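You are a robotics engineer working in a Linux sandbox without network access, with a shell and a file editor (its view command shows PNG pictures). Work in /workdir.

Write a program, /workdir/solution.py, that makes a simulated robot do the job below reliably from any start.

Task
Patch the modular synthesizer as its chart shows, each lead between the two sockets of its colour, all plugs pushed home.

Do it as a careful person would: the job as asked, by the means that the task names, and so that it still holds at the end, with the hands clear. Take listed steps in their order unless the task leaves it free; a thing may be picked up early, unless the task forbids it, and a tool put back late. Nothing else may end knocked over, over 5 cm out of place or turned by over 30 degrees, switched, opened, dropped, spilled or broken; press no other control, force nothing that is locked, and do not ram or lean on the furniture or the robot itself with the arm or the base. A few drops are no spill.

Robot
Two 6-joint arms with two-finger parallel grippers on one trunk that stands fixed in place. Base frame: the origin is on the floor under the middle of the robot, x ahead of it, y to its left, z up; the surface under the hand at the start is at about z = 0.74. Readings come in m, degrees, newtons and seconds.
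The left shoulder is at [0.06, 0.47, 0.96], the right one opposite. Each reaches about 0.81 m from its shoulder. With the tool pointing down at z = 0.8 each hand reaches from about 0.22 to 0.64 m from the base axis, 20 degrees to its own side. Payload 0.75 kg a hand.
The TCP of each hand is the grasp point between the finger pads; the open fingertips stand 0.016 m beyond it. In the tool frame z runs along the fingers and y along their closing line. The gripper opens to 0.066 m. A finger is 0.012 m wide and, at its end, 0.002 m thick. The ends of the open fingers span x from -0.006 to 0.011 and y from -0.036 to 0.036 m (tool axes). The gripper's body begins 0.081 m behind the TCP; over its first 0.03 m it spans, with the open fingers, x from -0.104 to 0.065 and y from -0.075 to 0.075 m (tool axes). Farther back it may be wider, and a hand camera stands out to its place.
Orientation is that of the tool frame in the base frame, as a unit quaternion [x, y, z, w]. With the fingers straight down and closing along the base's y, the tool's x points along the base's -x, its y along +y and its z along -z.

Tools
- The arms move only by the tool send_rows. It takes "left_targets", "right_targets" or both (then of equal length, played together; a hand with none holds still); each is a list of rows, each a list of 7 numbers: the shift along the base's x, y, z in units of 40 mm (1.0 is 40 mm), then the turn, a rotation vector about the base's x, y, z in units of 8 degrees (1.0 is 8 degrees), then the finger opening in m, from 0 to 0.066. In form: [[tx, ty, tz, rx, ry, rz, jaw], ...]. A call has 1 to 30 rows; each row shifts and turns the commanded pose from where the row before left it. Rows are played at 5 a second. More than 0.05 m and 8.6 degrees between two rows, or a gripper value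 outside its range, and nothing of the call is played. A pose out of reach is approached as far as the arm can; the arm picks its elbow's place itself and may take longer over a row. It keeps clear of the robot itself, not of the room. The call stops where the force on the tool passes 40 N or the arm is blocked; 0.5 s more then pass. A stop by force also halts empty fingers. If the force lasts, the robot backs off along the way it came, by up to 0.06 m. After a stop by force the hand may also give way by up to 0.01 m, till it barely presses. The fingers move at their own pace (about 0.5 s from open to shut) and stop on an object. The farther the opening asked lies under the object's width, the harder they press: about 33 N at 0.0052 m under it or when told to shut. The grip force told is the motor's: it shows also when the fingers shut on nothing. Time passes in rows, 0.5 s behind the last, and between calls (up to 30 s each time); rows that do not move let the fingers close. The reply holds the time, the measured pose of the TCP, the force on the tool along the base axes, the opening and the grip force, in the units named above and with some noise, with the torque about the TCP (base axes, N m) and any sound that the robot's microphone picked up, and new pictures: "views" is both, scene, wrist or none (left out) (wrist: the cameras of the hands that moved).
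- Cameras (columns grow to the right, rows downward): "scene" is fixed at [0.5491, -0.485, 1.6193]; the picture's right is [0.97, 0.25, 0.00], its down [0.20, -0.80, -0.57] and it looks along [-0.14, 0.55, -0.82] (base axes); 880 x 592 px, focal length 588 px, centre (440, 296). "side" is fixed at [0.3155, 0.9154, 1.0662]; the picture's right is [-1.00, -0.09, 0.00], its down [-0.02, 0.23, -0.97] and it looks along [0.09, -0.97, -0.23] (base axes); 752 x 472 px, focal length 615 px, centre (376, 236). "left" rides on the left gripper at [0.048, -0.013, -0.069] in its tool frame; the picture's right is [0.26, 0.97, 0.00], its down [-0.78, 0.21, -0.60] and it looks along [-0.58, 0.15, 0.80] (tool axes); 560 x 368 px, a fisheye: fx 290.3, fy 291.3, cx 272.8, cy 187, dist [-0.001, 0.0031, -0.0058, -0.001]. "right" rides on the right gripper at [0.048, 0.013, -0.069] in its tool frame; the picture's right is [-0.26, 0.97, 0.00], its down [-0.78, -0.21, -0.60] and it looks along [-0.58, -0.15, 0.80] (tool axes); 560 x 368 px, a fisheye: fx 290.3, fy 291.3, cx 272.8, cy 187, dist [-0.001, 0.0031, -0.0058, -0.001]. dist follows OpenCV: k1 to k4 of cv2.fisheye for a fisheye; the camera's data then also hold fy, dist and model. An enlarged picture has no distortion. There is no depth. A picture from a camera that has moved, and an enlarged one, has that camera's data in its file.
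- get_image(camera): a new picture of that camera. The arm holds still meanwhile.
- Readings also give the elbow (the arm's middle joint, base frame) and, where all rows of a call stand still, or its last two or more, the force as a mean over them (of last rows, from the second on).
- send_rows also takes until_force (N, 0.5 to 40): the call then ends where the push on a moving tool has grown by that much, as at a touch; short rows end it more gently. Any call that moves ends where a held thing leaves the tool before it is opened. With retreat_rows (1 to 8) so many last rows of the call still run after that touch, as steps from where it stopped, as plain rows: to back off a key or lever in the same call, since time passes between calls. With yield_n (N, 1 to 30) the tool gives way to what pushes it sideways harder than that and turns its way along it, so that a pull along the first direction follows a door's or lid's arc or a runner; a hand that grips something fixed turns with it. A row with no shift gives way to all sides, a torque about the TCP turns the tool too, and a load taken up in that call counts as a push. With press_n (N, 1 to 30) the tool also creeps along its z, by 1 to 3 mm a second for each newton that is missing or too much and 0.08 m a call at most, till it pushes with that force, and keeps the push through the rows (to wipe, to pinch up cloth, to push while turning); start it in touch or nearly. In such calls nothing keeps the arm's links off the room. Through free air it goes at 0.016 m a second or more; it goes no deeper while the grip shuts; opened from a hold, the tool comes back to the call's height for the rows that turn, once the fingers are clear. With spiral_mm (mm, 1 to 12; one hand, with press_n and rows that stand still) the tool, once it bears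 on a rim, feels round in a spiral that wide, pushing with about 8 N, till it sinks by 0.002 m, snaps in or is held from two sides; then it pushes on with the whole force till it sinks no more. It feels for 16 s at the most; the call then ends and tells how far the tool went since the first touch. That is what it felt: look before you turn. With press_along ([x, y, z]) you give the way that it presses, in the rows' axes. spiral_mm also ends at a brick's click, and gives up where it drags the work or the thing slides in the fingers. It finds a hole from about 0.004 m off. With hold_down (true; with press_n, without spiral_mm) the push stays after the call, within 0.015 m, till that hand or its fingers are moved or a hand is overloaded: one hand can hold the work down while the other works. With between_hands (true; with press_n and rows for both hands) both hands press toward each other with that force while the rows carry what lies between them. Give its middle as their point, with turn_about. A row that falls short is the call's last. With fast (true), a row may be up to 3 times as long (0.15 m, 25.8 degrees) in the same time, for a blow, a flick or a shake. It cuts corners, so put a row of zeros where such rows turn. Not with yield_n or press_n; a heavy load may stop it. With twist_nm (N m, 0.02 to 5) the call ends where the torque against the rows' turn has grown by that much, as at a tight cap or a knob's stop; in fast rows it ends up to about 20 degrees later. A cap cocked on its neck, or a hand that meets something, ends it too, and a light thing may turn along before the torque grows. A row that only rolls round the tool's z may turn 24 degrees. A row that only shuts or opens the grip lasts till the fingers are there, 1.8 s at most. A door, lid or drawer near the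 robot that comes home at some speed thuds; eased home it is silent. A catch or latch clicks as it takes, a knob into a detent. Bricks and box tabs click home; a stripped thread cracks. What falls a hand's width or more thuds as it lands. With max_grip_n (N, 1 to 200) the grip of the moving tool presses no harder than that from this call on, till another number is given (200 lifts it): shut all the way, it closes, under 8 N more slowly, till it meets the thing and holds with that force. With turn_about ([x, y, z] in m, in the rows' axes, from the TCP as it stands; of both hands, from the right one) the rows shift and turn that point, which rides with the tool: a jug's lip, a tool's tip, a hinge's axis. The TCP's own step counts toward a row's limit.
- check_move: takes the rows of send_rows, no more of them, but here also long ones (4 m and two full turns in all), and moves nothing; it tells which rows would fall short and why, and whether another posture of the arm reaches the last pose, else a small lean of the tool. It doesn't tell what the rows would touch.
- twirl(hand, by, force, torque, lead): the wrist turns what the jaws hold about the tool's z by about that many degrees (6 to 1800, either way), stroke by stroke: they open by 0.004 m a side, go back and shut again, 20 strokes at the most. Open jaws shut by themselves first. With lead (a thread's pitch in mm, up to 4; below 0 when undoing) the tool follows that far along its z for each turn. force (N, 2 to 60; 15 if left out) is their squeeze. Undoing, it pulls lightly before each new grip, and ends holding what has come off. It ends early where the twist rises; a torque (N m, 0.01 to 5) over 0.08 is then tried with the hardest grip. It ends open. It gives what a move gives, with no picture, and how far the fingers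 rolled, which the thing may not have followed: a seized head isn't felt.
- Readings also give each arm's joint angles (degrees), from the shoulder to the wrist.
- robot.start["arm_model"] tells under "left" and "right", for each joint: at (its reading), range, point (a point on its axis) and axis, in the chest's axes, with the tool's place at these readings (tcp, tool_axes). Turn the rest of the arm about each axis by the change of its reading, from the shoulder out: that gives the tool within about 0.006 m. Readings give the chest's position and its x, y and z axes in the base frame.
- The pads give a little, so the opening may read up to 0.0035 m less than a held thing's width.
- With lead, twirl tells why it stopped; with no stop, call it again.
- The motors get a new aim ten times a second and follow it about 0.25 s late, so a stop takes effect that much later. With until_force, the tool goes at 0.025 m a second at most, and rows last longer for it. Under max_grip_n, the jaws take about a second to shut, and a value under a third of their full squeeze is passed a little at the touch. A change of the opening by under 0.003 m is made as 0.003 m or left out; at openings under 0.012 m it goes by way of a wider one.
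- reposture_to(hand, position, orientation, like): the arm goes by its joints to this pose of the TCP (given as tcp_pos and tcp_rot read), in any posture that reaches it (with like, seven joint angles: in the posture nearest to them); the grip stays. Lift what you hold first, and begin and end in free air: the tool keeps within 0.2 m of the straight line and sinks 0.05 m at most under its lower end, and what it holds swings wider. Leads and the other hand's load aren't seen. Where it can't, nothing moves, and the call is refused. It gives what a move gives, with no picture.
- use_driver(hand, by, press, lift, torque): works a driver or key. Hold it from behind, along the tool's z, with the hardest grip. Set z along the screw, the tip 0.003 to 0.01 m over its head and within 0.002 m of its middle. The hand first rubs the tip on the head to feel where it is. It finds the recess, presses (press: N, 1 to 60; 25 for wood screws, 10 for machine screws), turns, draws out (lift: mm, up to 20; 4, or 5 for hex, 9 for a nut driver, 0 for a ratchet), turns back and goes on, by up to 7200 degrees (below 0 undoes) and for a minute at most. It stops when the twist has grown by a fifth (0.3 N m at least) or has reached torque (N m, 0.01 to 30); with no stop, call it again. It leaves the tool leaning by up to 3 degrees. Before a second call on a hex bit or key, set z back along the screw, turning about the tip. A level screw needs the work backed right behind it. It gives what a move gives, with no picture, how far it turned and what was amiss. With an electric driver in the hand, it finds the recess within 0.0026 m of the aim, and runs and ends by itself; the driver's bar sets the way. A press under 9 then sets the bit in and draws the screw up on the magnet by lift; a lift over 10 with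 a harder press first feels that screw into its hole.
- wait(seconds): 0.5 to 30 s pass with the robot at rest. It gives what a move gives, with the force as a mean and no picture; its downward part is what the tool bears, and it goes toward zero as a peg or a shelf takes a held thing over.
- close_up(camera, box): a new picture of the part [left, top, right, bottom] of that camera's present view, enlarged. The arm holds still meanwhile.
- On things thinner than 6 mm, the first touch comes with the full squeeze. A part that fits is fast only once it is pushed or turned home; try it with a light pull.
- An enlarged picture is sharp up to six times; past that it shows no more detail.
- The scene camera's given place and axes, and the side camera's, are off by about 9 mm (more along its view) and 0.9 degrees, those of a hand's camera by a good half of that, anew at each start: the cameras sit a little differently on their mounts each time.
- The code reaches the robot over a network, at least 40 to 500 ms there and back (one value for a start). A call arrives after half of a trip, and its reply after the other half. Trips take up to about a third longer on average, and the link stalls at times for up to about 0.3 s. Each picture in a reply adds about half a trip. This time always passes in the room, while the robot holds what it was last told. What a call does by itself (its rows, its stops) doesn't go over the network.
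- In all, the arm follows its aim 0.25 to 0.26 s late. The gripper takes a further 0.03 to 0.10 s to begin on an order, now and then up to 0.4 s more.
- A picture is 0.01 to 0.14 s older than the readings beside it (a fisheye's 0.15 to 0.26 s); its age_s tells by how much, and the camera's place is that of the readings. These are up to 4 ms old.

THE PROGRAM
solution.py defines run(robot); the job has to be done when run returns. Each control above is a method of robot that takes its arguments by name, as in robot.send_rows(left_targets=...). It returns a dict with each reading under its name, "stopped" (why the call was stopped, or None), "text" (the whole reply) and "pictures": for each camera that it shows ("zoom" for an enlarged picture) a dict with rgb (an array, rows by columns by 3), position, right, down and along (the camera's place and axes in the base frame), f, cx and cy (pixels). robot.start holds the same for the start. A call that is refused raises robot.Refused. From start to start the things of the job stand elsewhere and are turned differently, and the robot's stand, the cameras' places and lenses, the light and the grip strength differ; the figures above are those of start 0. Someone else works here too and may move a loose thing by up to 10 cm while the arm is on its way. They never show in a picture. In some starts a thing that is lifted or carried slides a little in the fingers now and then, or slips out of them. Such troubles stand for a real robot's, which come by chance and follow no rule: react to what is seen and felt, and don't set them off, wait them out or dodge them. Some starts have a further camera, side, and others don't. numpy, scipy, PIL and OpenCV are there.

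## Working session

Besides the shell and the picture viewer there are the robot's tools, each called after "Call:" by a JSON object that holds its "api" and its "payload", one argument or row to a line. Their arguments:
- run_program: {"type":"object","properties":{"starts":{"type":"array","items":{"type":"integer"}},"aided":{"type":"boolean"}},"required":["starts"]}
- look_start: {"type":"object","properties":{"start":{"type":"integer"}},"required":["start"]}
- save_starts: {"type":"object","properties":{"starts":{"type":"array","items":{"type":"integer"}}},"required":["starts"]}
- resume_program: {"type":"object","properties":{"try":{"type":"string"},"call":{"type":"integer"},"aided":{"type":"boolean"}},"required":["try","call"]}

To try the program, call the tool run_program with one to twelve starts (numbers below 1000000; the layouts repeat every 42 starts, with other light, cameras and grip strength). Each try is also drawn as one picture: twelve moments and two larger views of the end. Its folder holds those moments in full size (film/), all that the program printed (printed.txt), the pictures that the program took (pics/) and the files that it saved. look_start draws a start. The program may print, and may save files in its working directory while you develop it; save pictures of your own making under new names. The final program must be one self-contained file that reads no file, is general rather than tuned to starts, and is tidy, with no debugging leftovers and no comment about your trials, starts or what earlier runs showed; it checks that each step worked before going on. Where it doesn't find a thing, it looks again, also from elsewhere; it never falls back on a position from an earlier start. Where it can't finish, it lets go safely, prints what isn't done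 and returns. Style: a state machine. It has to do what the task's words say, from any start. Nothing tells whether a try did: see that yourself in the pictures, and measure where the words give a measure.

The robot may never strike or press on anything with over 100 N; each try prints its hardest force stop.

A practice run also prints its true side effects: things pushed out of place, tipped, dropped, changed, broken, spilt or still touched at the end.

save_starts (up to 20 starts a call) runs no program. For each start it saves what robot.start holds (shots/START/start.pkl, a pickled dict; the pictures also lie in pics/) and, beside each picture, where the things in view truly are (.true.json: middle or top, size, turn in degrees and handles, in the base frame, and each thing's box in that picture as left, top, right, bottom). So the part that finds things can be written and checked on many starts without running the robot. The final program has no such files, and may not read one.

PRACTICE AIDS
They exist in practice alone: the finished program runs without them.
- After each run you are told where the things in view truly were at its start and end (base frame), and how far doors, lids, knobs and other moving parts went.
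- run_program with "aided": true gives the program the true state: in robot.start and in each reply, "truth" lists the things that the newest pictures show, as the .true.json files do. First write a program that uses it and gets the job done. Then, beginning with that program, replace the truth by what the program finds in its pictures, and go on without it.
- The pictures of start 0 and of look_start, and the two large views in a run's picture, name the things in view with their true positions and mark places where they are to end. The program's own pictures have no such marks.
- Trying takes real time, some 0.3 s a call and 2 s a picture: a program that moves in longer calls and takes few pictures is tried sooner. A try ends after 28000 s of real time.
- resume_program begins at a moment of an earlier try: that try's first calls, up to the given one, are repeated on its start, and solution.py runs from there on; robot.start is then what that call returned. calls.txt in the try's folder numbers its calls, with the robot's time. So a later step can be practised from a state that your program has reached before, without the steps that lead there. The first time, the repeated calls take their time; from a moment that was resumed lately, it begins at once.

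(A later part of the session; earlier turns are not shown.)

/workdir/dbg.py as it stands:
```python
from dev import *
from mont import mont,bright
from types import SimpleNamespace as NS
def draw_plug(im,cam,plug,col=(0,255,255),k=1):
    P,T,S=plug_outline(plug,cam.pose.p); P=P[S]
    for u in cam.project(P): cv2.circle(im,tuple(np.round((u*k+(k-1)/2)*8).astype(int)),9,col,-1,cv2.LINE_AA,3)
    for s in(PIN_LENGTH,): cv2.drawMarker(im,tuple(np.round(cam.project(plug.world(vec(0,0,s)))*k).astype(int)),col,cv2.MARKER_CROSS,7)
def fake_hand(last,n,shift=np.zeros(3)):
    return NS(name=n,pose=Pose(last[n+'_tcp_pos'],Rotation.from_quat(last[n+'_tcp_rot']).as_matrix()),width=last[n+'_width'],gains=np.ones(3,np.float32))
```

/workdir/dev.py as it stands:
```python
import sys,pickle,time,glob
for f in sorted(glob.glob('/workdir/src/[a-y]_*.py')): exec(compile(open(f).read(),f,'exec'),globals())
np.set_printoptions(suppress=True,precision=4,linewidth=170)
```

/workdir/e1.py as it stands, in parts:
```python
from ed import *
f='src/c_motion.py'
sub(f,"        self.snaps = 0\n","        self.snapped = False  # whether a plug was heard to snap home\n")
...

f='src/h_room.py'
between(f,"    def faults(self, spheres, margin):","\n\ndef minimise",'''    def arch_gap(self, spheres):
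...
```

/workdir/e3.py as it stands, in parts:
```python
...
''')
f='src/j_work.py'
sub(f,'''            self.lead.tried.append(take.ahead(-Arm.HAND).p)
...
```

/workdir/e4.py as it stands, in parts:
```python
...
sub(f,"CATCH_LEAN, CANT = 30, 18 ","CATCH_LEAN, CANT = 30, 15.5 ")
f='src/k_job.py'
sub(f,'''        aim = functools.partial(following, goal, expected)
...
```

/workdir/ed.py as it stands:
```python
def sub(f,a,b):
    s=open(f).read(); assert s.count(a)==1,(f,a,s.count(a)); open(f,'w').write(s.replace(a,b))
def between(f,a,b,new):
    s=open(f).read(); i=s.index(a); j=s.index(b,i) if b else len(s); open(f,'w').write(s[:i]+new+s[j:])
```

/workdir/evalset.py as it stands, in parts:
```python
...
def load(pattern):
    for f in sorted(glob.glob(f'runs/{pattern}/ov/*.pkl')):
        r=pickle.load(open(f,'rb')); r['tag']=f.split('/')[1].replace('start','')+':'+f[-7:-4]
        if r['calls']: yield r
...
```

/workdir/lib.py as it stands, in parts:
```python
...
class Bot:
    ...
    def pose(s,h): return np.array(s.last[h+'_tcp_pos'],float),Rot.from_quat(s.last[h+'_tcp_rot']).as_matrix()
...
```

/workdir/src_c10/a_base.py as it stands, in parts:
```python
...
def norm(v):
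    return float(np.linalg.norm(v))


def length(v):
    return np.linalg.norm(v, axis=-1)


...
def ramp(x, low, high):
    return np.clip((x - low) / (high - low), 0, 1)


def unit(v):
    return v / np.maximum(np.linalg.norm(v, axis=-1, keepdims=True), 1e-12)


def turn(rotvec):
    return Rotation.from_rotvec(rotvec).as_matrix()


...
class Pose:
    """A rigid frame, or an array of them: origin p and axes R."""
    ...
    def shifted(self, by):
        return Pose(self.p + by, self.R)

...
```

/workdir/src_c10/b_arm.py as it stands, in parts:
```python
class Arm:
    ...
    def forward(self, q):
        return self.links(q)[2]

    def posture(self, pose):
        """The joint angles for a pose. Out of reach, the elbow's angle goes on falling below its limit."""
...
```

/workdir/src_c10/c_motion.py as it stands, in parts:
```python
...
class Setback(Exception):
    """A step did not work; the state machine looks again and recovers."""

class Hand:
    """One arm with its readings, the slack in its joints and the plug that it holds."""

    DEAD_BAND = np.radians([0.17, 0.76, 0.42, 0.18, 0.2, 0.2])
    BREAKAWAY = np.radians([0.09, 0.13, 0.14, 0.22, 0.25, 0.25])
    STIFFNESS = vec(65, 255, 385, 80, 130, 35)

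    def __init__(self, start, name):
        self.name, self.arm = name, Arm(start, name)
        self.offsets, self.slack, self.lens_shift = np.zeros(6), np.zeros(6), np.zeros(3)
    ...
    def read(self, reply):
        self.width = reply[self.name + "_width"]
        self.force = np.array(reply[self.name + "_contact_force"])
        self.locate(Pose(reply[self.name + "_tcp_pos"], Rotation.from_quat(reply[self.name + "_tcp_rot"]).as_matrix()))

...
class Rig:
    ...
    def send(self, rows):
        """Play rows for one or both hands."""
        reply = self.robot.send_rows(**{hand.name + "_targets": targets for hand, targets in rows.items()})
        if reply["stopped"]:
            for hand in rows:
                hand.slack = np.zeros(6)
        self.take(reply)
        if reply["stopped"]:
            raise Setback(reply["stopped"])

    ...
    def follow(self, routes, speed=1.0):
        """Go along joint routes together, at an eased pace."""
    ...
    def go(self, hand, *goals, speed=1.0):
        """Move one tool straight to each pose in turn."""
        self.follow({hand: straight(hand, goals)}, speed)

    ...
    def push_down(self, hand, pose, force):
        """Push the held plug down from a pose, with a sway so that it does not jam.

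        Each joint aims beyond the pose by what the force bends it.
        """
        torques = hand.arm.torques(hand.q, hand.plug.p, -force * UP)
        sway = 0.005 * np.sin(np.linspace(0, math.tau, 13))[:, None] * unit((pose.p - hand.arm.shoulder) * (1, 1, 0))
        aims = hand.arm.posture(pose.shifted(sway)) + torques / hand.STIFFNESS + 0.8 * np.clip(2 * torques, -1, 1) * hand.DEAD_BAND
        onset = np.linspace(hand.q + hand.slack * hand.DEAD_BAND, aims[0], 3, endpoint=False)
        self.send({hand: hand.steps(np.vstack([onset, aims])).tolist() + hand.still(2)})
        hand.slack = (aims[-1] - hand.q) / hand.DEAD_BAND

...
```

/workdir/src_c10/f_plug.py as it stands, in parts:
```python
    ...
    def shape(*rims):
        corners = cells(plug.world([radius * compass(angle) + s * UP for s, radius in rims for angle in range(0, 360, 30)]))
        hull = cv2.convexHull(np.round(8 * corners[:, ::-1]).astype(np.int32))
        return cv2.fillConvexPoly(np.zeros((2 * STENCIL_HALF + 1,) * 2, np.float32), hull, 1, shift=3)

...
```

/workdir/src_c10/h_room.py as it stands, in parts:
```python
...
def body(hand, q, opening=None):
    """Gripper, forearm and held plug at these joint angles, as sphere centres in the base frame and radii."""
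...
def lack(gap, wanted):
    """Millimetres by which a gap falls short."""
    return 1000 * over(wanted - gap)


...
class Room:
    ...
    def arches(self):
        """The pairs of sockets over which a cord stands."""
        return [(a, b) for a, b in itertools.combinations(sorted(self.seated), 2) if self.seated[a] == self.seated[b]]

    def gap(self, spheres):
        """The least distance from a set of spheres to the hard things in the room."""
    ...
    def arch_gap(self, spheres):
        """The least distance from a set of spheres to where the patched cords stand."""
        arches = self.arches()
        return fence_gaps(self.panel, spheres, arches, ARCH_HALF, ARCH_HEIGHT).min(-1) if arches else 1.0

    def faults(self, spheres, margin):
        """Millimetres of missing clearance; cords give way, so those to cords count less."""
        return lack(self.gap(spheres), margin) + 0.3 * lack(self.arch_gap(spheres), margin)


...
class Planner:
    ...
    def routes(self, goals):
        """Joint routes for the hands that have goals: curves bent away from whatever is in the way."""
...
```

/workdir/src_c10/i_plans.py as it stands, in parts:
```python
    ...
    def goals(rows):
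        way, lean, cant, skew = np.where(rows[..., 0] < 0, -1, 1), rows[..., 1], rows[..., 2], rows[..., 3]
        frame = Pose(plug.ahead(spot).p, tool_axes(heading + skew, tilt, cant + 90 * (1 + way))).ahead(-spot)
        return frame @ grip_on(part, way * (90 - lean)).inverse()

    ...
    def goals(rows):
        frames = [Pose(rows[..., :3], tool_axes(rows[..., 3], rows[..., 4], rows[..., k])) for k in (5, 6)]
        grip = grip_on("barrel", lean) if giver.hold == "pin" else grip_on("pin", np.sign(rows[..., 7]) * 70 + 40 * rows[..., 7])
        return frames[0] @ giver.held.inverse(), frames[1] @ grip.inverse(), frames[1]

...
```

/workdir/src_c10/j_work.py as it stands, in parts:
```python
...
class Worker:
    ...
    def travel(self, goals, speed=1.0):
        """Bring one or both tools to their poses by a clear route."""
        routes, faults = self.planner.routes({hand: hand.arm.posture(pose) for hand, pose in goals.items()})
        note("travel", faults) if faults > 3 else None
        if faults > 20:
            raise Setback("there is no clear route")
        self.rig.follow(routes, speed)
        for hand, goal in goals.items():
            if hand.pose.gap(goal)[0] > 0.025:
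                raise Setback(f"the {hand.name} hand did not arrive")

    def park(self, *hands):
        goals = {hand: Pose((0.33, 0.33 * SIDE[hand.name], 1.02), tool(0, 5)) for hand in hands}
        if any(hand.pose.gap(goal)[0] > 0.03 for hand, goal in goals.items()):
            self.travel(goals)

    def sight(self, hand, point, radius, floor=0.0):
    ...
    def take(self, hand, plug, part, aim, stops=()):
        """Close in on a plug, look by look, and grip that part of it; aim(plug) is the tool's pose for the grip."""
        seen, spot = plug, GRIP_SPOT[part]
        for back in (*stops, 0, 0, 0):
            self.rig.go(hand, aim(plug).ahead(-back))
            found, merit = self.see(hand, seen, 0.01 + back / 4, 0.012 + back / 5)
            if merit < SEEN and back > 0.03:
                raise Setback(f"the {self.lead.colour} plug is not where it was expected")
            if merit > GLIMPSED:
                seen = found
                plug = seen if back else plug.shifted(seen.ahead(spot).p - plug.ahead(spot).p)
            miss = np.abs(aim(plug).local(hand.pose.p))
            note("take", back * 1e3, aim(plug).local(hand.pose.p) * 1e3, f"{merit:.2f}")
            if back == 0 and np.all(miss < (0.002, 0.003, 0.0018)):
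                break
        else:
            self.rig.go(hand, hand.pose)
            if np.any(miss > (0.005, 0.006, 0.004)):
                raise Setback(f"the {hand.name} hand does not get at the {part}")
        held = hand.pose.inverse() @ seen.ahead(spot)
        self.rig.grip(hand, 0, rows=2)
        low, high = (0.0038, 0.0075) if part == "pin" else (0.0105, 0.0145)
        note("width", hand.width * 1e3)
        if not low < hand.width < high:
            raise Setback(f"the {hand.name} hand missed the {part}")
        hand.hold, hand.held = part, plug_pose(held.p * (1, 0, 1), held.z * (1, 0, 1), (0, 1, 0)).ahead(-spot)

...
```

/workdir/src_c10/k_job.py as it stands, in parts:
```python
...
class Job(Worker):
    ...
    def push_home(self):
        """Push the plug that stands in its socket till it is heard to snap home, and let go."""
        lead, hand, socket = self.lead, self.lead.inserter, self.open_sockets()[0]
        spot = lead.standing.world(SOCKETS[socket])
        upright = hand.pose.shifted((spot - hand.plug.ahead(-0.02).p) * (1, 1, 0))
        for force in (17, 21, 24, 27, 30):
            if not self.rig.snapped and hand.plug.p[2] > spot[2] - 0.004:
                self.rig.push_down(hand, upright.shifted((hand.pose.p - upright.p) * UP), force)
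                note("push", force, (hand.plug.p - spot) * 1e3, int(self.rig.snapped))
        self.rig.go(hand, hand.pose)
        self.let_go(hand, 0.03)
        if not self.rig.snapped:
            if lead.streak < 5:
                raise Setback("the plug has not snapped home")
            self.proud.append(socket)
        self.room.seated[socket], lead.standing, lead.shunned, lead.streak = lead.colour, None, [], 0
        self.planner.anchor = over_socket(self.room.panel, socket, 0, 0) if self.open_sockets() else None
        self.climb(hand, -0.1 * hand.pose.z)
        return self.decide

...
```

View /workdir/v/m.png

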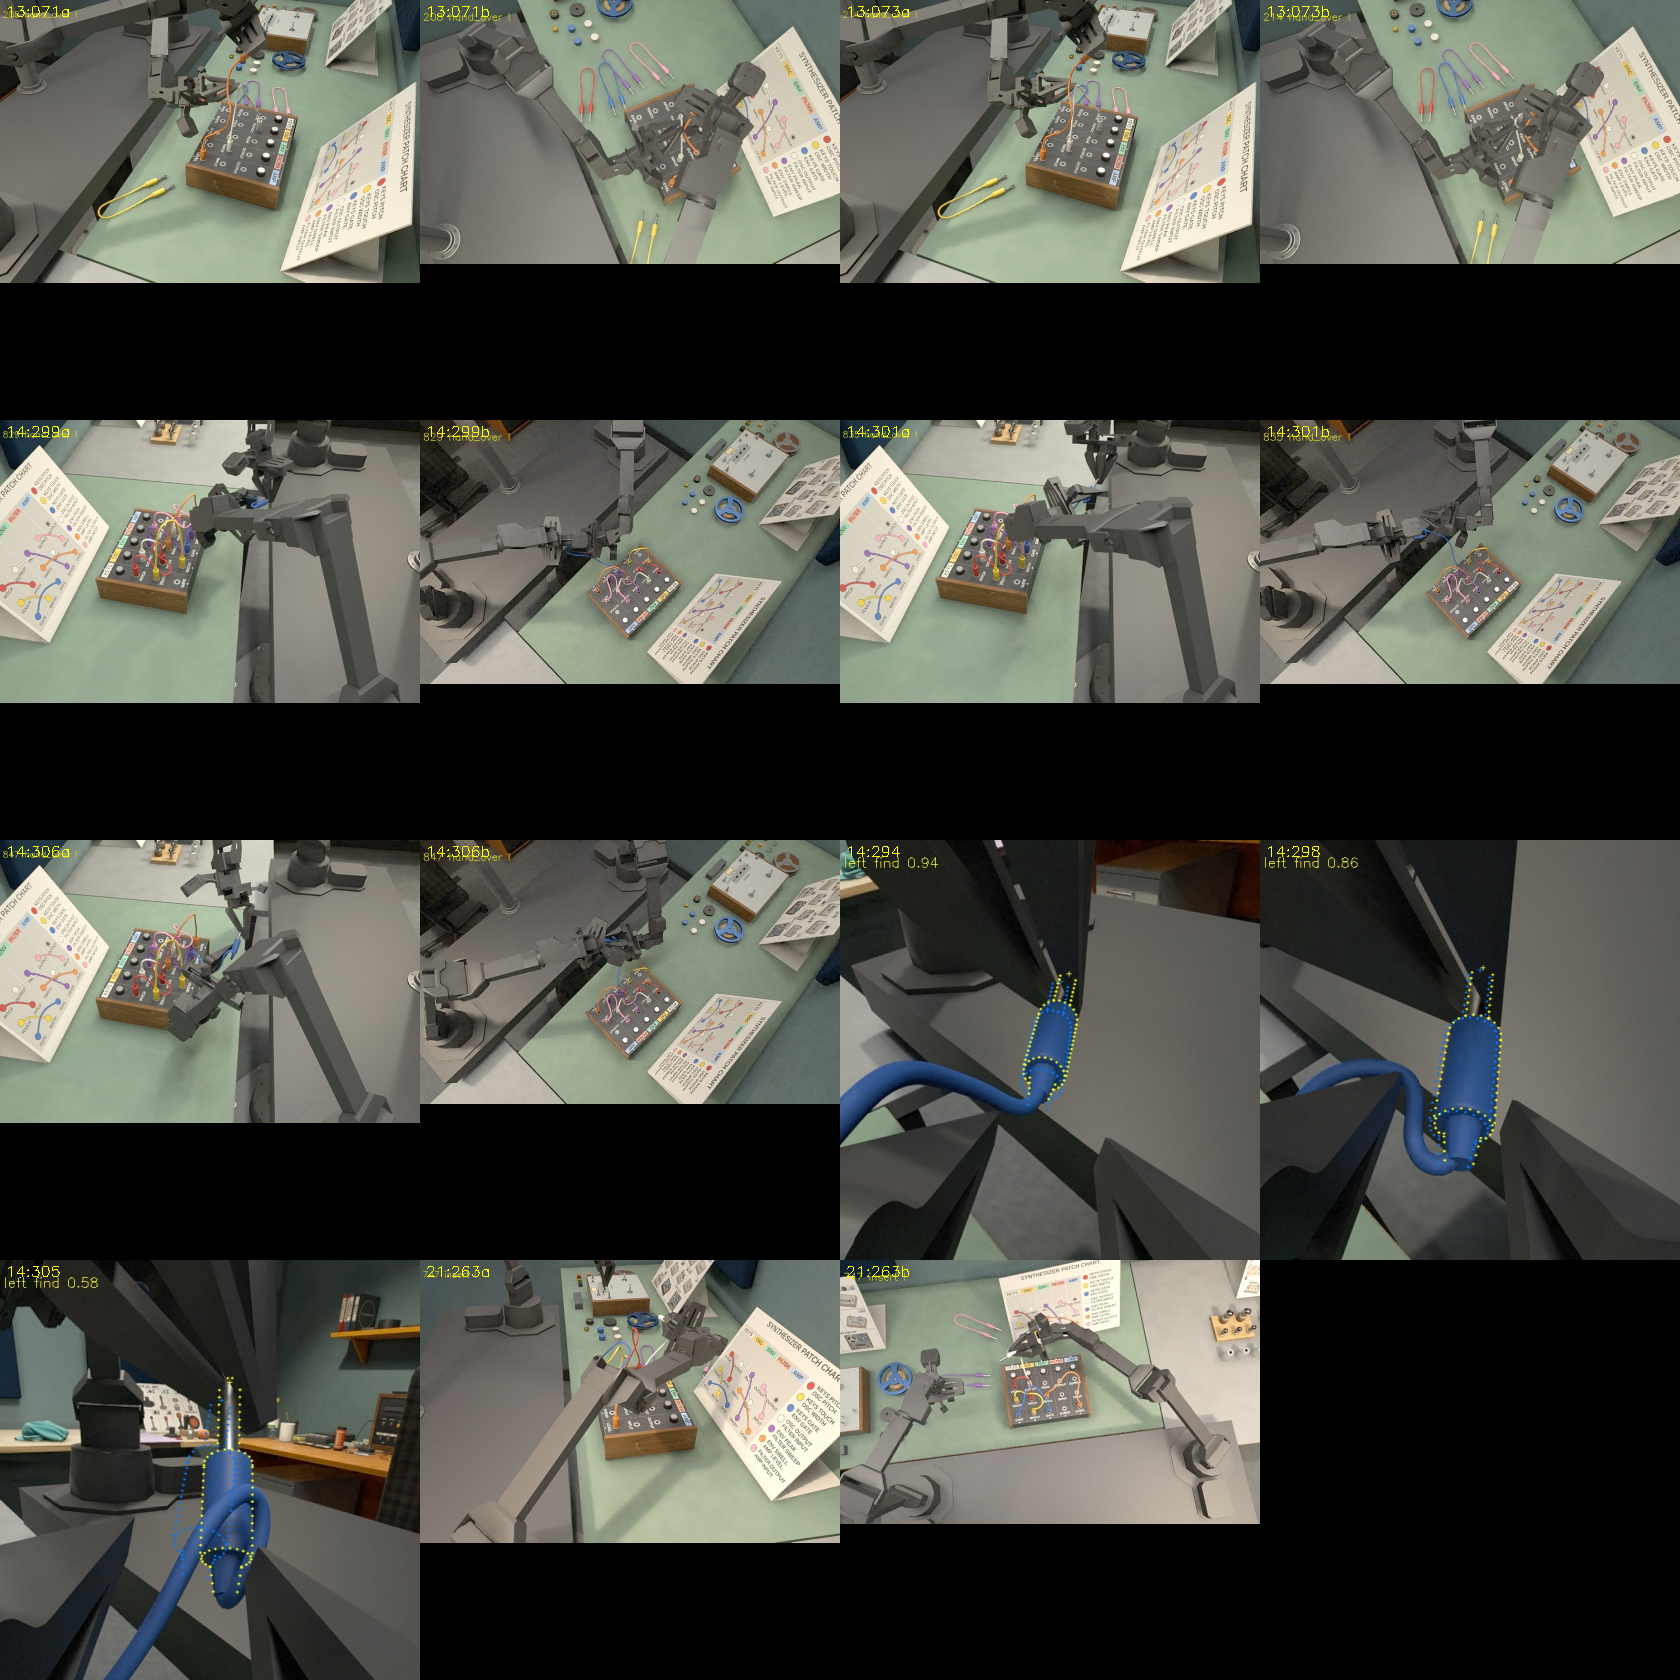

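```bash
cd /workdir && python3 - <<'EOF'
import cv2,numpy as np
a=cv2.imread('runs/032_start13/pk/071a.jpg'); b=cv2.imread('runs/032_start13/pk/071b.jpg'); print(a.shape,b.shape)
h,w=a.shape[:2]; A=a[int(.1*h):int(.65*h),int(.33*w):int(.75*w)]
h,w=b.shape[:2]; B=b[int(.25*h):int(.85*h),int(.42*w):int(.82*w)]
cv2.imwrite('v/m.png',np.hstack([cv2.resize(x,(int(x.shape[1]*700/x.shape[0]),700),interpolation=cv2.INTER_CUBIC) for x in(A,B)]))
EOF
sed -n '/^194 /,/^249 /p' runs/032_start13/notes.txt | cut -c1-140 | head -40
```

```text
(592, 880, 3) (472, 752, 3)
194 push_home orange t=364 real=593
    68 push 17 [-3.2 3.6 5.2] 0
    68 push 21 [-2.9 3.1 -6.4] 1
205 hand_over orange t=383 real=618
    70 held right [20.7 -0.3 9.9] -90.6 0.77 4.8
    70 pass 0.0 [465 -17.7 1084] [0.68 0.31 0.66]
!! 208 hand_over: the left hand did not arrive
210 recover orange t=398 real=643
212 hand_over orange t=401 real=649
    72 held right [20.5 -0.3 9.6] -92.4 0.70 4.8
    72 pass 0.0 [442 42.5 1022] [0.75 0.20 0.62]
!! 214 hand_over: stopped in row 5 (left hand): the force on the tool passed its limit at 40 N (the readings are from after the stop); the c
216 recover orange t=406 real=665
218 hand_over orange t=409 real=670
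    74 held right [20.4 -0.3 9.4] -93.4 0.74 4.8
    74 pass 0.0 [426 23.3 1014] [0.98 0.04 0.20]
    75 seen off by [4.6 3.7 0.7] 3.7
    76 take 20.0 [0.2 -3.1 -18.0] 0.86
    77 take 0.0 [-2.1 -3.0 0.0] 0.87
    78 take 0.0 [-1.7 -2.0 0.2] 0.87
    78 width 12.8
    79 held left [12.5 1.1 25.2] 23.1 0.59 12.8
231 insert orange t=428 real=708
    79 insert (2, 1) 0.0 heading -44.3 [80.8 215 149] aside [-20.8 12.0 0.0]
    80 held left [13.1 0.9 24.8] 27.2 0.36 12.8
236 find_hole orange t=446 real=736
    81 held left [12.9 0.8 24.8] 27.5 0.40 12.8
    81 tip [0.7 -2.6 14.5] rings 2.8 panel [0.9 1.2 2.2]
    82 held left [12.9 0.8 25.0] 27.6 0.44 12.8
    82 tip [-0.8 0.6 8.3] rings 2.5 panel [1.0 1.1 2.3]
    83 held left [13.4 0.6 24.9] 30.2 0.45 12.6
    83 tip [-1.26 1.24 0.07] rings 2.0 panel [1.3 0.8 2.3]
    84 held left [13.0 1.0 26.3] 25.6 0.47 12.6
    84 tip [2.4 -0.1 4.5] rings 2.3 panel [1.2 1.2 2.4]
    85 held left [13.2 0.8 25.8] 26.3 0.42 12.6
    85 tip [-0.4 0.0 -5.4] rings 1.9 panel [1.2 1.0 2.2]
    86 held left [13.4 0.7 25.5] 26.4 0.45 12.6
    86 tip [-0.5 -0.0 -13.7] rings 1.6 panel [1.0 1.1 2.5]
    87 cord at pin 0.05
249 push_home orange t=457 real=770
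```

View /workdir/v/m.png

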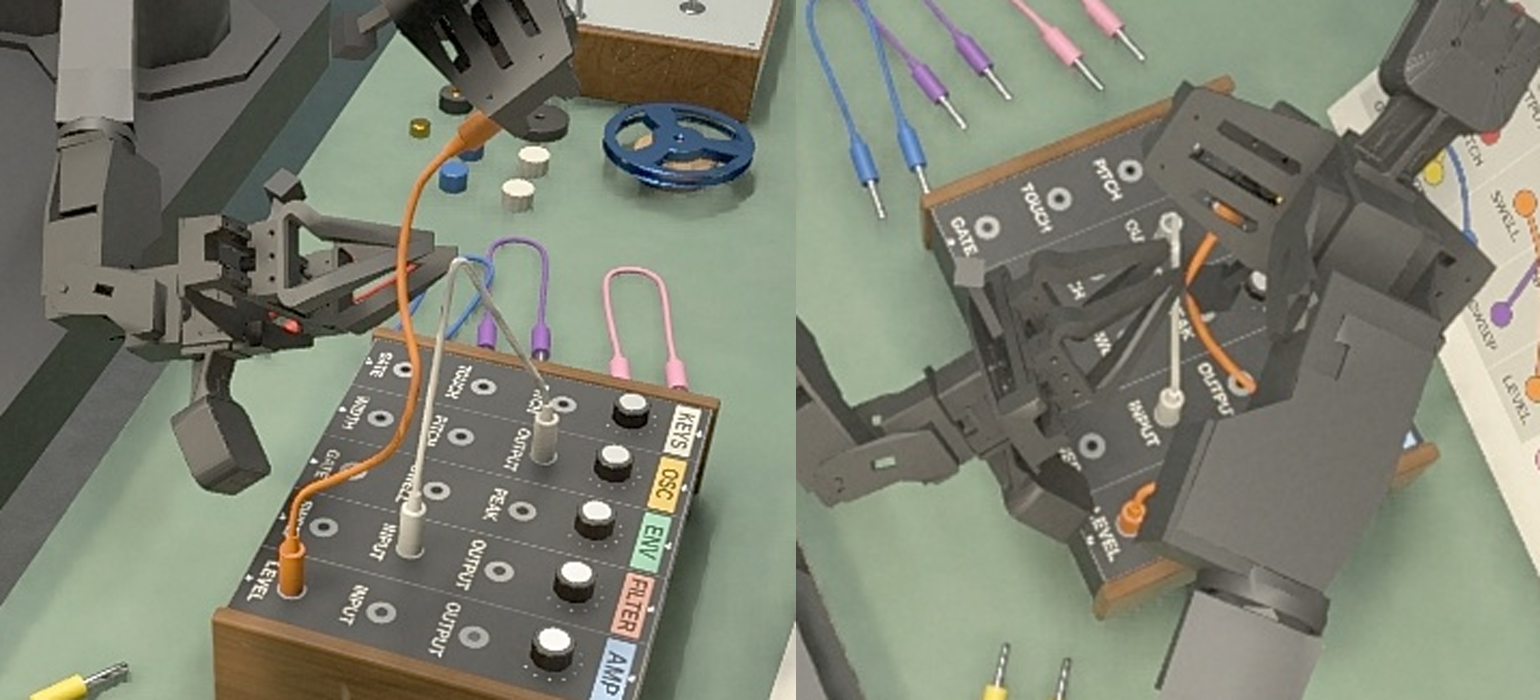

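```bash
cd /workdir && cat > t58.py <<'EOF'
"replay the true path of hands through calls and print arch gaps"
from dev import *
import sys
class Refused(Exception): pass
d=sys.argv[1]; n0=int(sys.argv[2]); n1=int(sys.argv[3])
L=pickle.load(open(f'runs/{d}/log.pkl','rb')); byn={n:(name,k,r) for n,name,k,r in L}
j,*_=pickle.load(open(f'runs/{d}/cp/{n0}.pkl','rb'))
print(j.room.arches(), j.room.panel.p)
for n in range(n0+1,n1+1):
    name,k,r=byn[n]
    if name!='send_rows': continue
    for h in j.hands:
        rows=k.get(h.name+'_targets')
        if rows:
            P=h.arm.forward(h.q-h.offsets); out=[]
            for row in rows:
                P=Pose(P.p+np.array(row[:3])*.04,turn(np.radians(8*np.array(row[3:6])))@P.R); q=h.arm.posture(P)+h.offsets
                b=body(h,q); out.append((j.room.arch_gap(b)*1e3,j.room.arch_gap((b[0][:12],b[1][:12]))*1e3,h.arm.forward(q).p[2]*1e3))
            print(n,h.name,'all',np.round(np.array(out)[:,0]).astype(int)); print('   fing',np.round(np.array(out)[:,1]).astype(int)); print('   z',np.round(np.array(out)[:,2]).astype(int))
        h.read(r)
EOF
python3 t58.py 032_start13 205 208
```

```text
[((1, 0), (3, 1))] [0.4435 0.0098 0.816 ]
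207 left all [68 67 67 66 65 64 61 58 54 50 46 42 38 34 30 28 26 24 23 23 23 23 23]
   fing [68 67 67 66 65 64 61 58 54 50 46 42 38 34 30 28 26 24 23 23 23 23 23]
   z [933 933 930 929 930 930 931 931 932 932 934 936 938 941 943 946 948 950 951 952 953 953 953]
207 right all [122 124 123 122 119 115 110 105 101 100 100 102 104 106 109 111 112 114 114 115 116 116 116]
   fing [126 127 125 122 119 115 110 105 101 100 100 102 104 106 109 111 112 114 114 115 116 116 116]
   z [1024 1028 1027 1025 1023 1021 1020 1021 1024 1029 1035 1041 1047 1053 1057 1061 1064 1066 1068 1069 1070 1070 1070]
208 left all [29 29 29 30 31 29 27 27 30 36 43 50 55 59 62 64 65 66 67 67 68 68 68]
   fing [29 29 29 30 31 29 27 27 30 36 43 50 55 59 62 64 65 66 67 67 68 68 68]
   z [ 957  959  962  966  970  974  979  986  993 1001 1009 1016 1023 1029 1033 1036 1038 1039 1040 1041 1041 1041 1041]
208 right all [104 104 105 106 108 110 113 116 120 123 127 130 132 134 135 136 137 137 137 137 137 137 137]
   fing [104 104 105 106 108 110 113 116 120 123 127 130 132 134 135 136 137 137 137 137 137 137 137]
   z [1054 1055 1057 1059 1062 1065 1070 1075 1080 1085 1090 1095 1098 1101 1103 1104 1104 1104 1105 1105 1105 1105 1105]
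```

```bash
cd /workdir && ls runs/032_start13/pk | head -30 | tr '\n' ' '; python3 - <<'EOF'
import cv2,numpy as np
ims=[]
for n in('069','088'):
    a=cv2.imread(f'runs/032_start13/pk/{n}a.jpg'); b=cv2.imread(f'runs/032_start13/pk/{n}b.jpg')
    h,w=a.shape[:2]; A=a[int(.1*h):int(.65*h),int(.33*w):int(.75*w)]
    h,w=b.shape[:2]; B=b[int(.25*h):int(.85*h),int(.42*w):int(.82*w)]
    ims.append(np.hstack([cv2.resize(x,(int(x.shape[1]*450/x.shape[0]),450),interpolation=cv2.INTER_CUBIC) for x in(A,B)]))
cv2.imwrite('v/m.png',np.vstack(ims))
EOF
```

```text
032a.jpg 032b.jpg 046a.jpg 046b.jpg 069a.jpg 069b.jpg 071a.jpg 071b.jpg 073a.jpg 073b.jpg 088a.jpg 088b.jpg 112a.jpg 112b.jpg 128a.jpg 128b.jpg 149a.jpg 149b.jpg 162a.jpg 162b.jpg 188a.jpg 188b.jpg 200a.jpg 200b.jpg 221a.jpg 221b.jpg 222a.jpg 222b.jpg 236a.jpg 236b.jpg 
```

View /workdir/v/m.png

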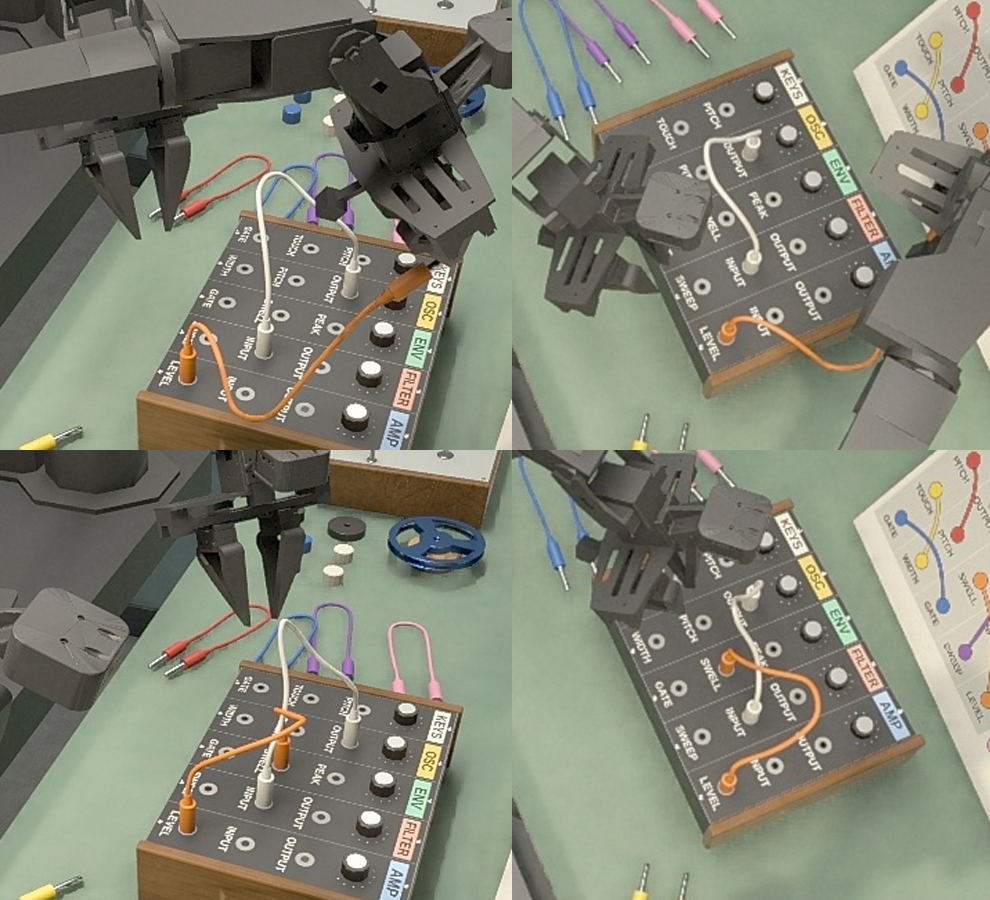

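```bash
cd /workdir && grep -H 'slipped\|shifted in\|did not arrive\|caught in\|no clear' runs/0{2[5-9],3*}*/notes.txt | cut -c1-130; cat ed.py; cat fake.py | head -80
```

```text
runs/026_start1/notes.txt:!! 656 find_hole: the plug slipped out of the right hand
runs/026_start2/notes.txt:!! 147 hand_over: the left hand did not arrive
runs/026_start2/notes.txt:!! 153 hand_over: the left hand did not arrive
runs/026_start2/notes.txt:!! 173 hand_over: the plug slipped out of the left hand
runs/026_start2/notes.txt:!! 479 find_hole: the plug slipped out of the right hand
runs/026_start2/notes.txt:!! 510 push_home: the plug slipped out of the right hand
runs/026_start3/notes.txt:!! 324 hand_over: the plug slipped out of the left hand
runs/026_start5/notes.txt:!! 93 insert: the plug slipped out of the left hand
runs/026_start6/notes.txt:!! 78 catch: the right hand did not arrive
runs/026_start6/notes.txt:!! 83 catch: the right hand did not arrive
runs/026_start6/notes.txt:!! 88 catch: the right hand did not arrive
runs/028_start4/notes.txt:!! 293 insert: the left hand did not arrive
runs/028_start8/notes.txt:!! 879 insert: the left hand did not arrive
runs/032_start13/notes.txt:!! 208 hand_over: the left hand did not arrive
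runs/032_start14/notes.txt:!! 847 hand_over: the plug slipped out of the right hand
runs/032_start15/notes.txt:!! 400 insert: the plug has shifted in the fingers
def sub(f,a,b):
    s=open(f).read(); assert s.count(a)==1,(f,a,s.count(a)); open(f,'w').write(s.replace(a,b))
def between(f,a,b,new):
    s=open(f).read(); i=s.index(a); j=s.index(b,i) if b else len(s); open(f,'w').write(s[:i]+new+s[j:])
"offline kinematic check of the planning over many layouts"
import dev,json,sys
from dbg import *
dev.DEV_CHART=[('purple',((2,0),(3,2))),('red',((0,0),(1,1))),('yellow',((0,1),(1,2))),('blue',((0,2),(2,2))),('white',((1,0),(3,1))),('orange',((2,1),(4,2))),('pink',((3,0),(4,1)))]
dev.JOB_PATIENCE=10
OUT=[]
def note(*a):
    if a[0] in('travel','pass','catch','let hang') and a[1]>2: OUT.append(f'{a[0]}:{a[1]:.0f}')
    if a[0]=='insert': OUT.append(f'{a[1][0]}{a[1][1]}@{a[4]:.0f}/{norm(a[7]):.0f}'+(f':{a[2]:.0f}' if a[2]>2 else ''))
    if a[0]=='pick': OUT.append(f'\n   {J.lead.colour} {a[1][0]}{a[2]}>{a[5][0]}'+(f':{a[3]:.0f}' if a[3]>2 else ''))
dev.note=note
class FRig(Rig):
    def play(s,paths):
        for h,p in paths.items():
            st=h.arm.strain(np.array(p),2).max()
            if st>0: OUT.append(f'LIMIT{st:.0f}')
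            h.q=p[-1]; h.pose=h.arm.forward(h.q); h.width=h.width if h.hold else h.jaw
    def wait(s,t): pass
    def grip(s,h,o,rows=1): h.jaw=o; h.width=o
    def push_down(s,h,pose,f):
        s.go(h,h.pose.shifted((PANEL_Z-h.plug.p[2])*UP)); s.snapped=True
class F(Job):
    def __init__(s,n,rng):
        st=pickle.load(open(f'shots/{n%30}/start.pkl','rb')); super().__init__(NS(start=st,Refused=KeyError)); s.rig.__class__=FRig; s.rng=rng
        s.room.panel=Pose((rng.uniform(.35,.51),rng.uniform(-.12,.04),PANEL_Z),rot_z(math.radians(rng.uniform(-9,9))))
        s.plugs={}
        for c,x,side in(('red',-.1,1),('blue',-.03,1),('purple',.05,1),('pink',.15,1),('yellow',-.1,-1),('white',.0,-1),('orange',.1,-1)):
            p=s.room.panel.world(vec(x+rng.uniform(-.04,.04),side*rng.uniform(.2,.28),0)); p[0]=np.clip(p[0],.24,.64); p[2]=.747; ax=compass(-90*side+rng.uniform(-35,35))
            s.plugs[c]=[(plug_pose(p+k*.02*np.cross(UP,ax),ax),.8) for k in(1,-1)]
    def step(s,state):
        try: return state()
        except Setback as e: OUT.append(f'!!{state.__name__}:{e}'); raise
    def calibrate(s): 
        s.park(*s.hands); s.leads=[Lead(*e) for e in dev.DEV_CHART]
        s.room.chart=Pose(s.room.panel.world(vec(s.rng.uniform(.275,.35),s.rng.uniform(-.02,.14),0.02)),rot_z(s.rng.uniform(-.19,.19))@rot_y(-CHART_SLOPE)); s.surveyed=True; return s.choose_lead
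    def find_lead(s):
        f=s.plugs[s.lead.colour]; place=f[0][0].p; hand=min(s.hands,key=lambda h:norm(place-h.arm.shoulder)); s.park(s.other(hand)); hand.jaw=OPEN
        s.travel({hand:plan_view(hand,place,0.28)}); return NS(clutter=lambda p:0*p[...,0]),f
    def jog(s,p,d,a): return plug_pose(p.p+s.rng.normal(size=3)*d,turn(s.rng.normal(size=3)*math.radians(a))@p.z)
    def see(s,hand,guess,reach,*a,**k): return (s.jog(guess,0.015,4) if reach>0.05 else s.jog(guess,0.0005,0.5)),1
    def see_held(s,hand,holder): return s.jog(holder.plug,0.005,2)
    def inspect(s,*a): pass
    def watch(s,hand,plug): return plug
    def take(s,hand,plug,part,*a,**k):
        g=s.rig.grip
        def grip(h,o,rows=1): h.jaw=0; h.width=0.0047 if part=='pin' else 0.0125
        s.rig.grip=grip
        try: super().take(hand,plug,part,*a,**k)
        finally: del s.rig.grip
        hand.held=swivelled(hand.held,s.rng.normal()*2)
    def sight_socket(s,hand,panel,socket): return panel,hand.plug.ahead(PIN_LENGTH).p-panel.world(SOCKETS[socket]),2
    def cord_at_pin(s,h): return False
if __name__=='__main__':
    import io
    for n in range(int(sys.argv[1]),int(sys.argv[2])):
        t=time.time(); J=F(n,np.random.default_rng(n)); OUT.clear()
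        with contextlib.redirect_stdout(io.StringIO()): J.run()
        txt=' '.join(OUT)
        if len(sys.argv)<4: txt=' '.join(l for l in txt.split('\n') if ':' in l or 'LIMIT' in l)
        print(n,np.round(J.room.panel.p[:2],2),len(J.room.seated),f'{time.time()-t:.0f}s',txt,flush=True)
```

```bash
cd /workdir && cat > e5.py <<'EOF'
from ed import *
C,H,J,K='src/c_motion.py','src/h_room.py','src/j_work.py','src/k_job.py'
sub(C,'''class Hand:
''','''class Blocked(Setback):
    """Something has held a moving hand back."""


class Hand:
''')
sub(C,'raise Setback(reply["stopped"])','raise Blocked(reply["stopped"].split(" (the readings")[0])')
sub(C,'''        sway = 0.005 * np.sin(np.linspace(0, math.tau, 13))[:, None] * unit((pose.p - hand.arm.shoulder) * (1, 1, 0))
''','''        outward = (pose.p - hand.arm.shoulder) * (1, 1, 0)
        reach = 0.005 - 0.002 * ramp(norm(outward), 0.57, 0.63)  # a stretched arm is stiffer
        sway = reach * np.sin(np.linspace(0, math.tau, 13))[:, None] * unit(outward)
''')
sub(H,'''        """Millimetres of missing clearance; cords give way, so those to cords count less."""
        return lack(self.gap(spheres), margin) + 0.3 * lack(self.arch_gap(spheres), margin)
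''','''        """Millimetres of missing clearance. Cords give way, so those to cords count less; but they may lean far out."""
        to_cords = self.arch_gap(spheres)
        return lack(self.gap(spheres), margin) + 0.2 * lack(to_cords, margin) + 0.1 * lack(to_cords, 2.5 * margin)
''')
sub(J,'''        """Bring one or both tools to their poses by a clear route."""''','''        """Bring one or both tools to their poses by a clear route; if one is held back, return the way they came."""''')
sub(J,'''        self.rig.follow(routes, speed)
        for hand, goal in goals.items():
            if hand.pose.gap(goal)[0] > 0.025:
                raise Setback(f"the {hand.name} hand did not arrive")
''','''        try:
            self.rig.follow(routes, speed)
            for hand, goal in goals.items():
                if hand.pose.gap(goal)[0] > 0.025:
                    raise Blocked(f"the {hand.name} hand did not arrive")
        except Blocked:
            reached = {hand: length(hand.arm.forward(route).p - hand.pose.p).argmin() for hand, route in routes.items()}
            self.rig.follow({hand: np.vstack([hand.q, routes[hand][k::-1]]) for hand, k in reached.items()}, 0.6)
            raise
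''')
sub(J,'''            if back == 0 and np.all(miss < (0.002, 0.003, 0.0018)):
                break
        else:
            self.rig.go(hand, hand.pose)
            if np.any(miss > (0.005, 0.006, 0.004)):
                raise Setback(f"the {hand.name} hand does not get at the {part}")
''','''            if back == 0 and np.all(miss < (0.002, 0.003, 0.0018)):
                break
        if np.abs(hand.slack).max() > 2 or norm(hand.force) > 15:
            self.rig.go(hand, hand.pose)  # so that the fingers bear on nothing as they shut
        if np.any(miss > (0.005, 0.006, 0.004)):
            raise Setback(f"the {hand.name} hand does not get at the {part}")
''')
sub(K,'''                self.rig.push_down(hand, upright.shifted((hand.pose.p - upright.p) * UP), force)
''','''                with contextlib.suppress(Blocked):
                    self.rig.push_down(hand, upright.shifted((hand.pose.p - upright.p) * UP), force)
''')
EOF
python3 e5.py && python3 - <<'EOF'
import pickle,glob,numpy as np
class Refused(Exception): pass
from dev import *
# how large is the friction reading at the last take before gripping?
F=[]
for d in sorted(glob.glob('runs/032*')):
    L=pickle.load(open(d+'/log.pkl','rb'))
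    for a,b in zip(L,L[2:]):
        n,name,k,r=b
        if name=='send_rows' and a[1]=='send_rows':
            for h in HANDS:
                t=k.get(h+'_targets'); t0=a[2].get(h+'_targets')
                if t and t0 and len(t)==2 and t[0][6]==0 and t0[0][6]>0: F.append(norm(a[3][h+'_contact_force']))
print(len(F),np.percentile(F,[10,50,75,90,95,99]))
EOF
(timeout 560 python3 fake.py 0 6 > /tmp/f0.txt &  timeout 560 python3 fake.py 6 12 > /tmp/f1.txt; wait); cat /tmp/f0.txt /tmp/f1.txt
```

```text
274 [ 5.7047 11.8364 15.6381 18.7838 20.3238 22.973 ]
0 [ 0.45 -0.08] 14 74s    pink lpin>r:8 30@94/12 pass:4 41@44/0 
1 [0.43 0.03] 14 73s 
2 [ 0.39 -0.07] 14 77s    white rbarrel>r 10@-21/0 31@123/24 travel:4 
3 [ 0.36 -0.08] 14 68s    pink lpin>r 30@127/12 travel:3 41@58/0 
4 [ 0.5  -0.04] 14 72s    white rbarrel>r 10@14/0 31@115/24 travel:11 
5 [0.48 0.01] 14 74s 
6 [ 0.44 -0.07] 14 75s 
7 [0.45 0.02] 14 74s 
8 [0.4  0.04] 14 78s 
9 [ 0.49 -0.07] 14 90s    white rbarrel>r 10@-2/0 31@119/24 travel:3     pink lpin>r 30@103/12 41@55/0 travel:9 
10 [ 0.5  -0.09] 14 76s    white rbarrel>r 10@9/0 31@123/24 travel:5 
11 [ 0.37 -0.04] 14 70s 
```

```bash
cd /workdir && python3 - <<'EOF'
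from ed import *
J='src/j_work.py'
between(J,'            if back == 0 and np.all(miss < (0.002, 0.003, 0.0018)):','        if np.any(miss > (0.005, 0.006, 0.004)):','''            there = back == 0 and np.all(miss < (0.002, 0.003, 0.0018))
            if there:
                break
        if not there or norm(hand.force) > 22:
            self.rig.go(hand, hand.pose)  # so that the fingers bear on nothing as they shut
''')
EOF
sed -n '/def take/,/def let_go/p' src/j_work.py
cp stub.py solution.py; cat solution.py
```

```text
    def take(self, hand, plug, part, aim, stops=()):
        """Close in on a plug, look by look, and grip that part of it; aim(plug) is the tool's pose for the grip."""
        seen, spot = plug, GRIP_SPOT[part]
        for back in (*stops, 0, 0, 0):
            self.rig.go(hand, aim(plug).ahead(-back))
            found, merit = self.see(hand, seen, 0.01 + back / 4, 0.012 + back / 5)
            if merit < SEEN and back > 0.03:
                raise Setback(f"the {self.lead.colour} plug is not where it was expected")
            if merit > GLIMPSED:
                seen = found
                plug = seen if back else plug.shifted(seen.ahead(spot).p - plug.ahead(spot).p)
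            miss = np.abs(aim(plug).local(hand.pose.p))
            note("take", back * 1e3, aim(plug).local(hand.pose.p) * 1e3, f"{merit:.2f}")
            there = back == 0 and np.all(miss < (0.002, 0.003, 0.0018))
            if there:
                break
        if not there or norm(hand.force) > 22:
            self.rig.go(hand, hand.pose)  # so that the fingers bear on nothing as they shut
        if np.any(miss > (0.005, 0.006, 0.004)):
            raise Setback(f"the {hand.name} hand does not get at the {part}")
        held = hand.pose.inverse() @ seen.ahead(spot)
        self.rig.grip(hand, 0, rows=2)
        low, high = (0.0038, 0.0075) if part == "pin" else (0.0105, 0.0145)
        note("width", hand.width * 1e3)
        if not low < hand.width < high:
            raise Setback(f"the {hand.name} hand missed the {part}")
        hand.hold, hand.held = part, plug_pose(held.p * (1, 0, 1), held.z * (1, 0, 1), (0, 1, 0)).ahead(-spot)

    def let_go(self, hand, back=0.055):
import sys; sys.path.insert(0,'/workdir')
from devlog import *
def run(robot): main(robot,peek=('push_home',),stop=lambda j,n:j.setbacks>11)
```

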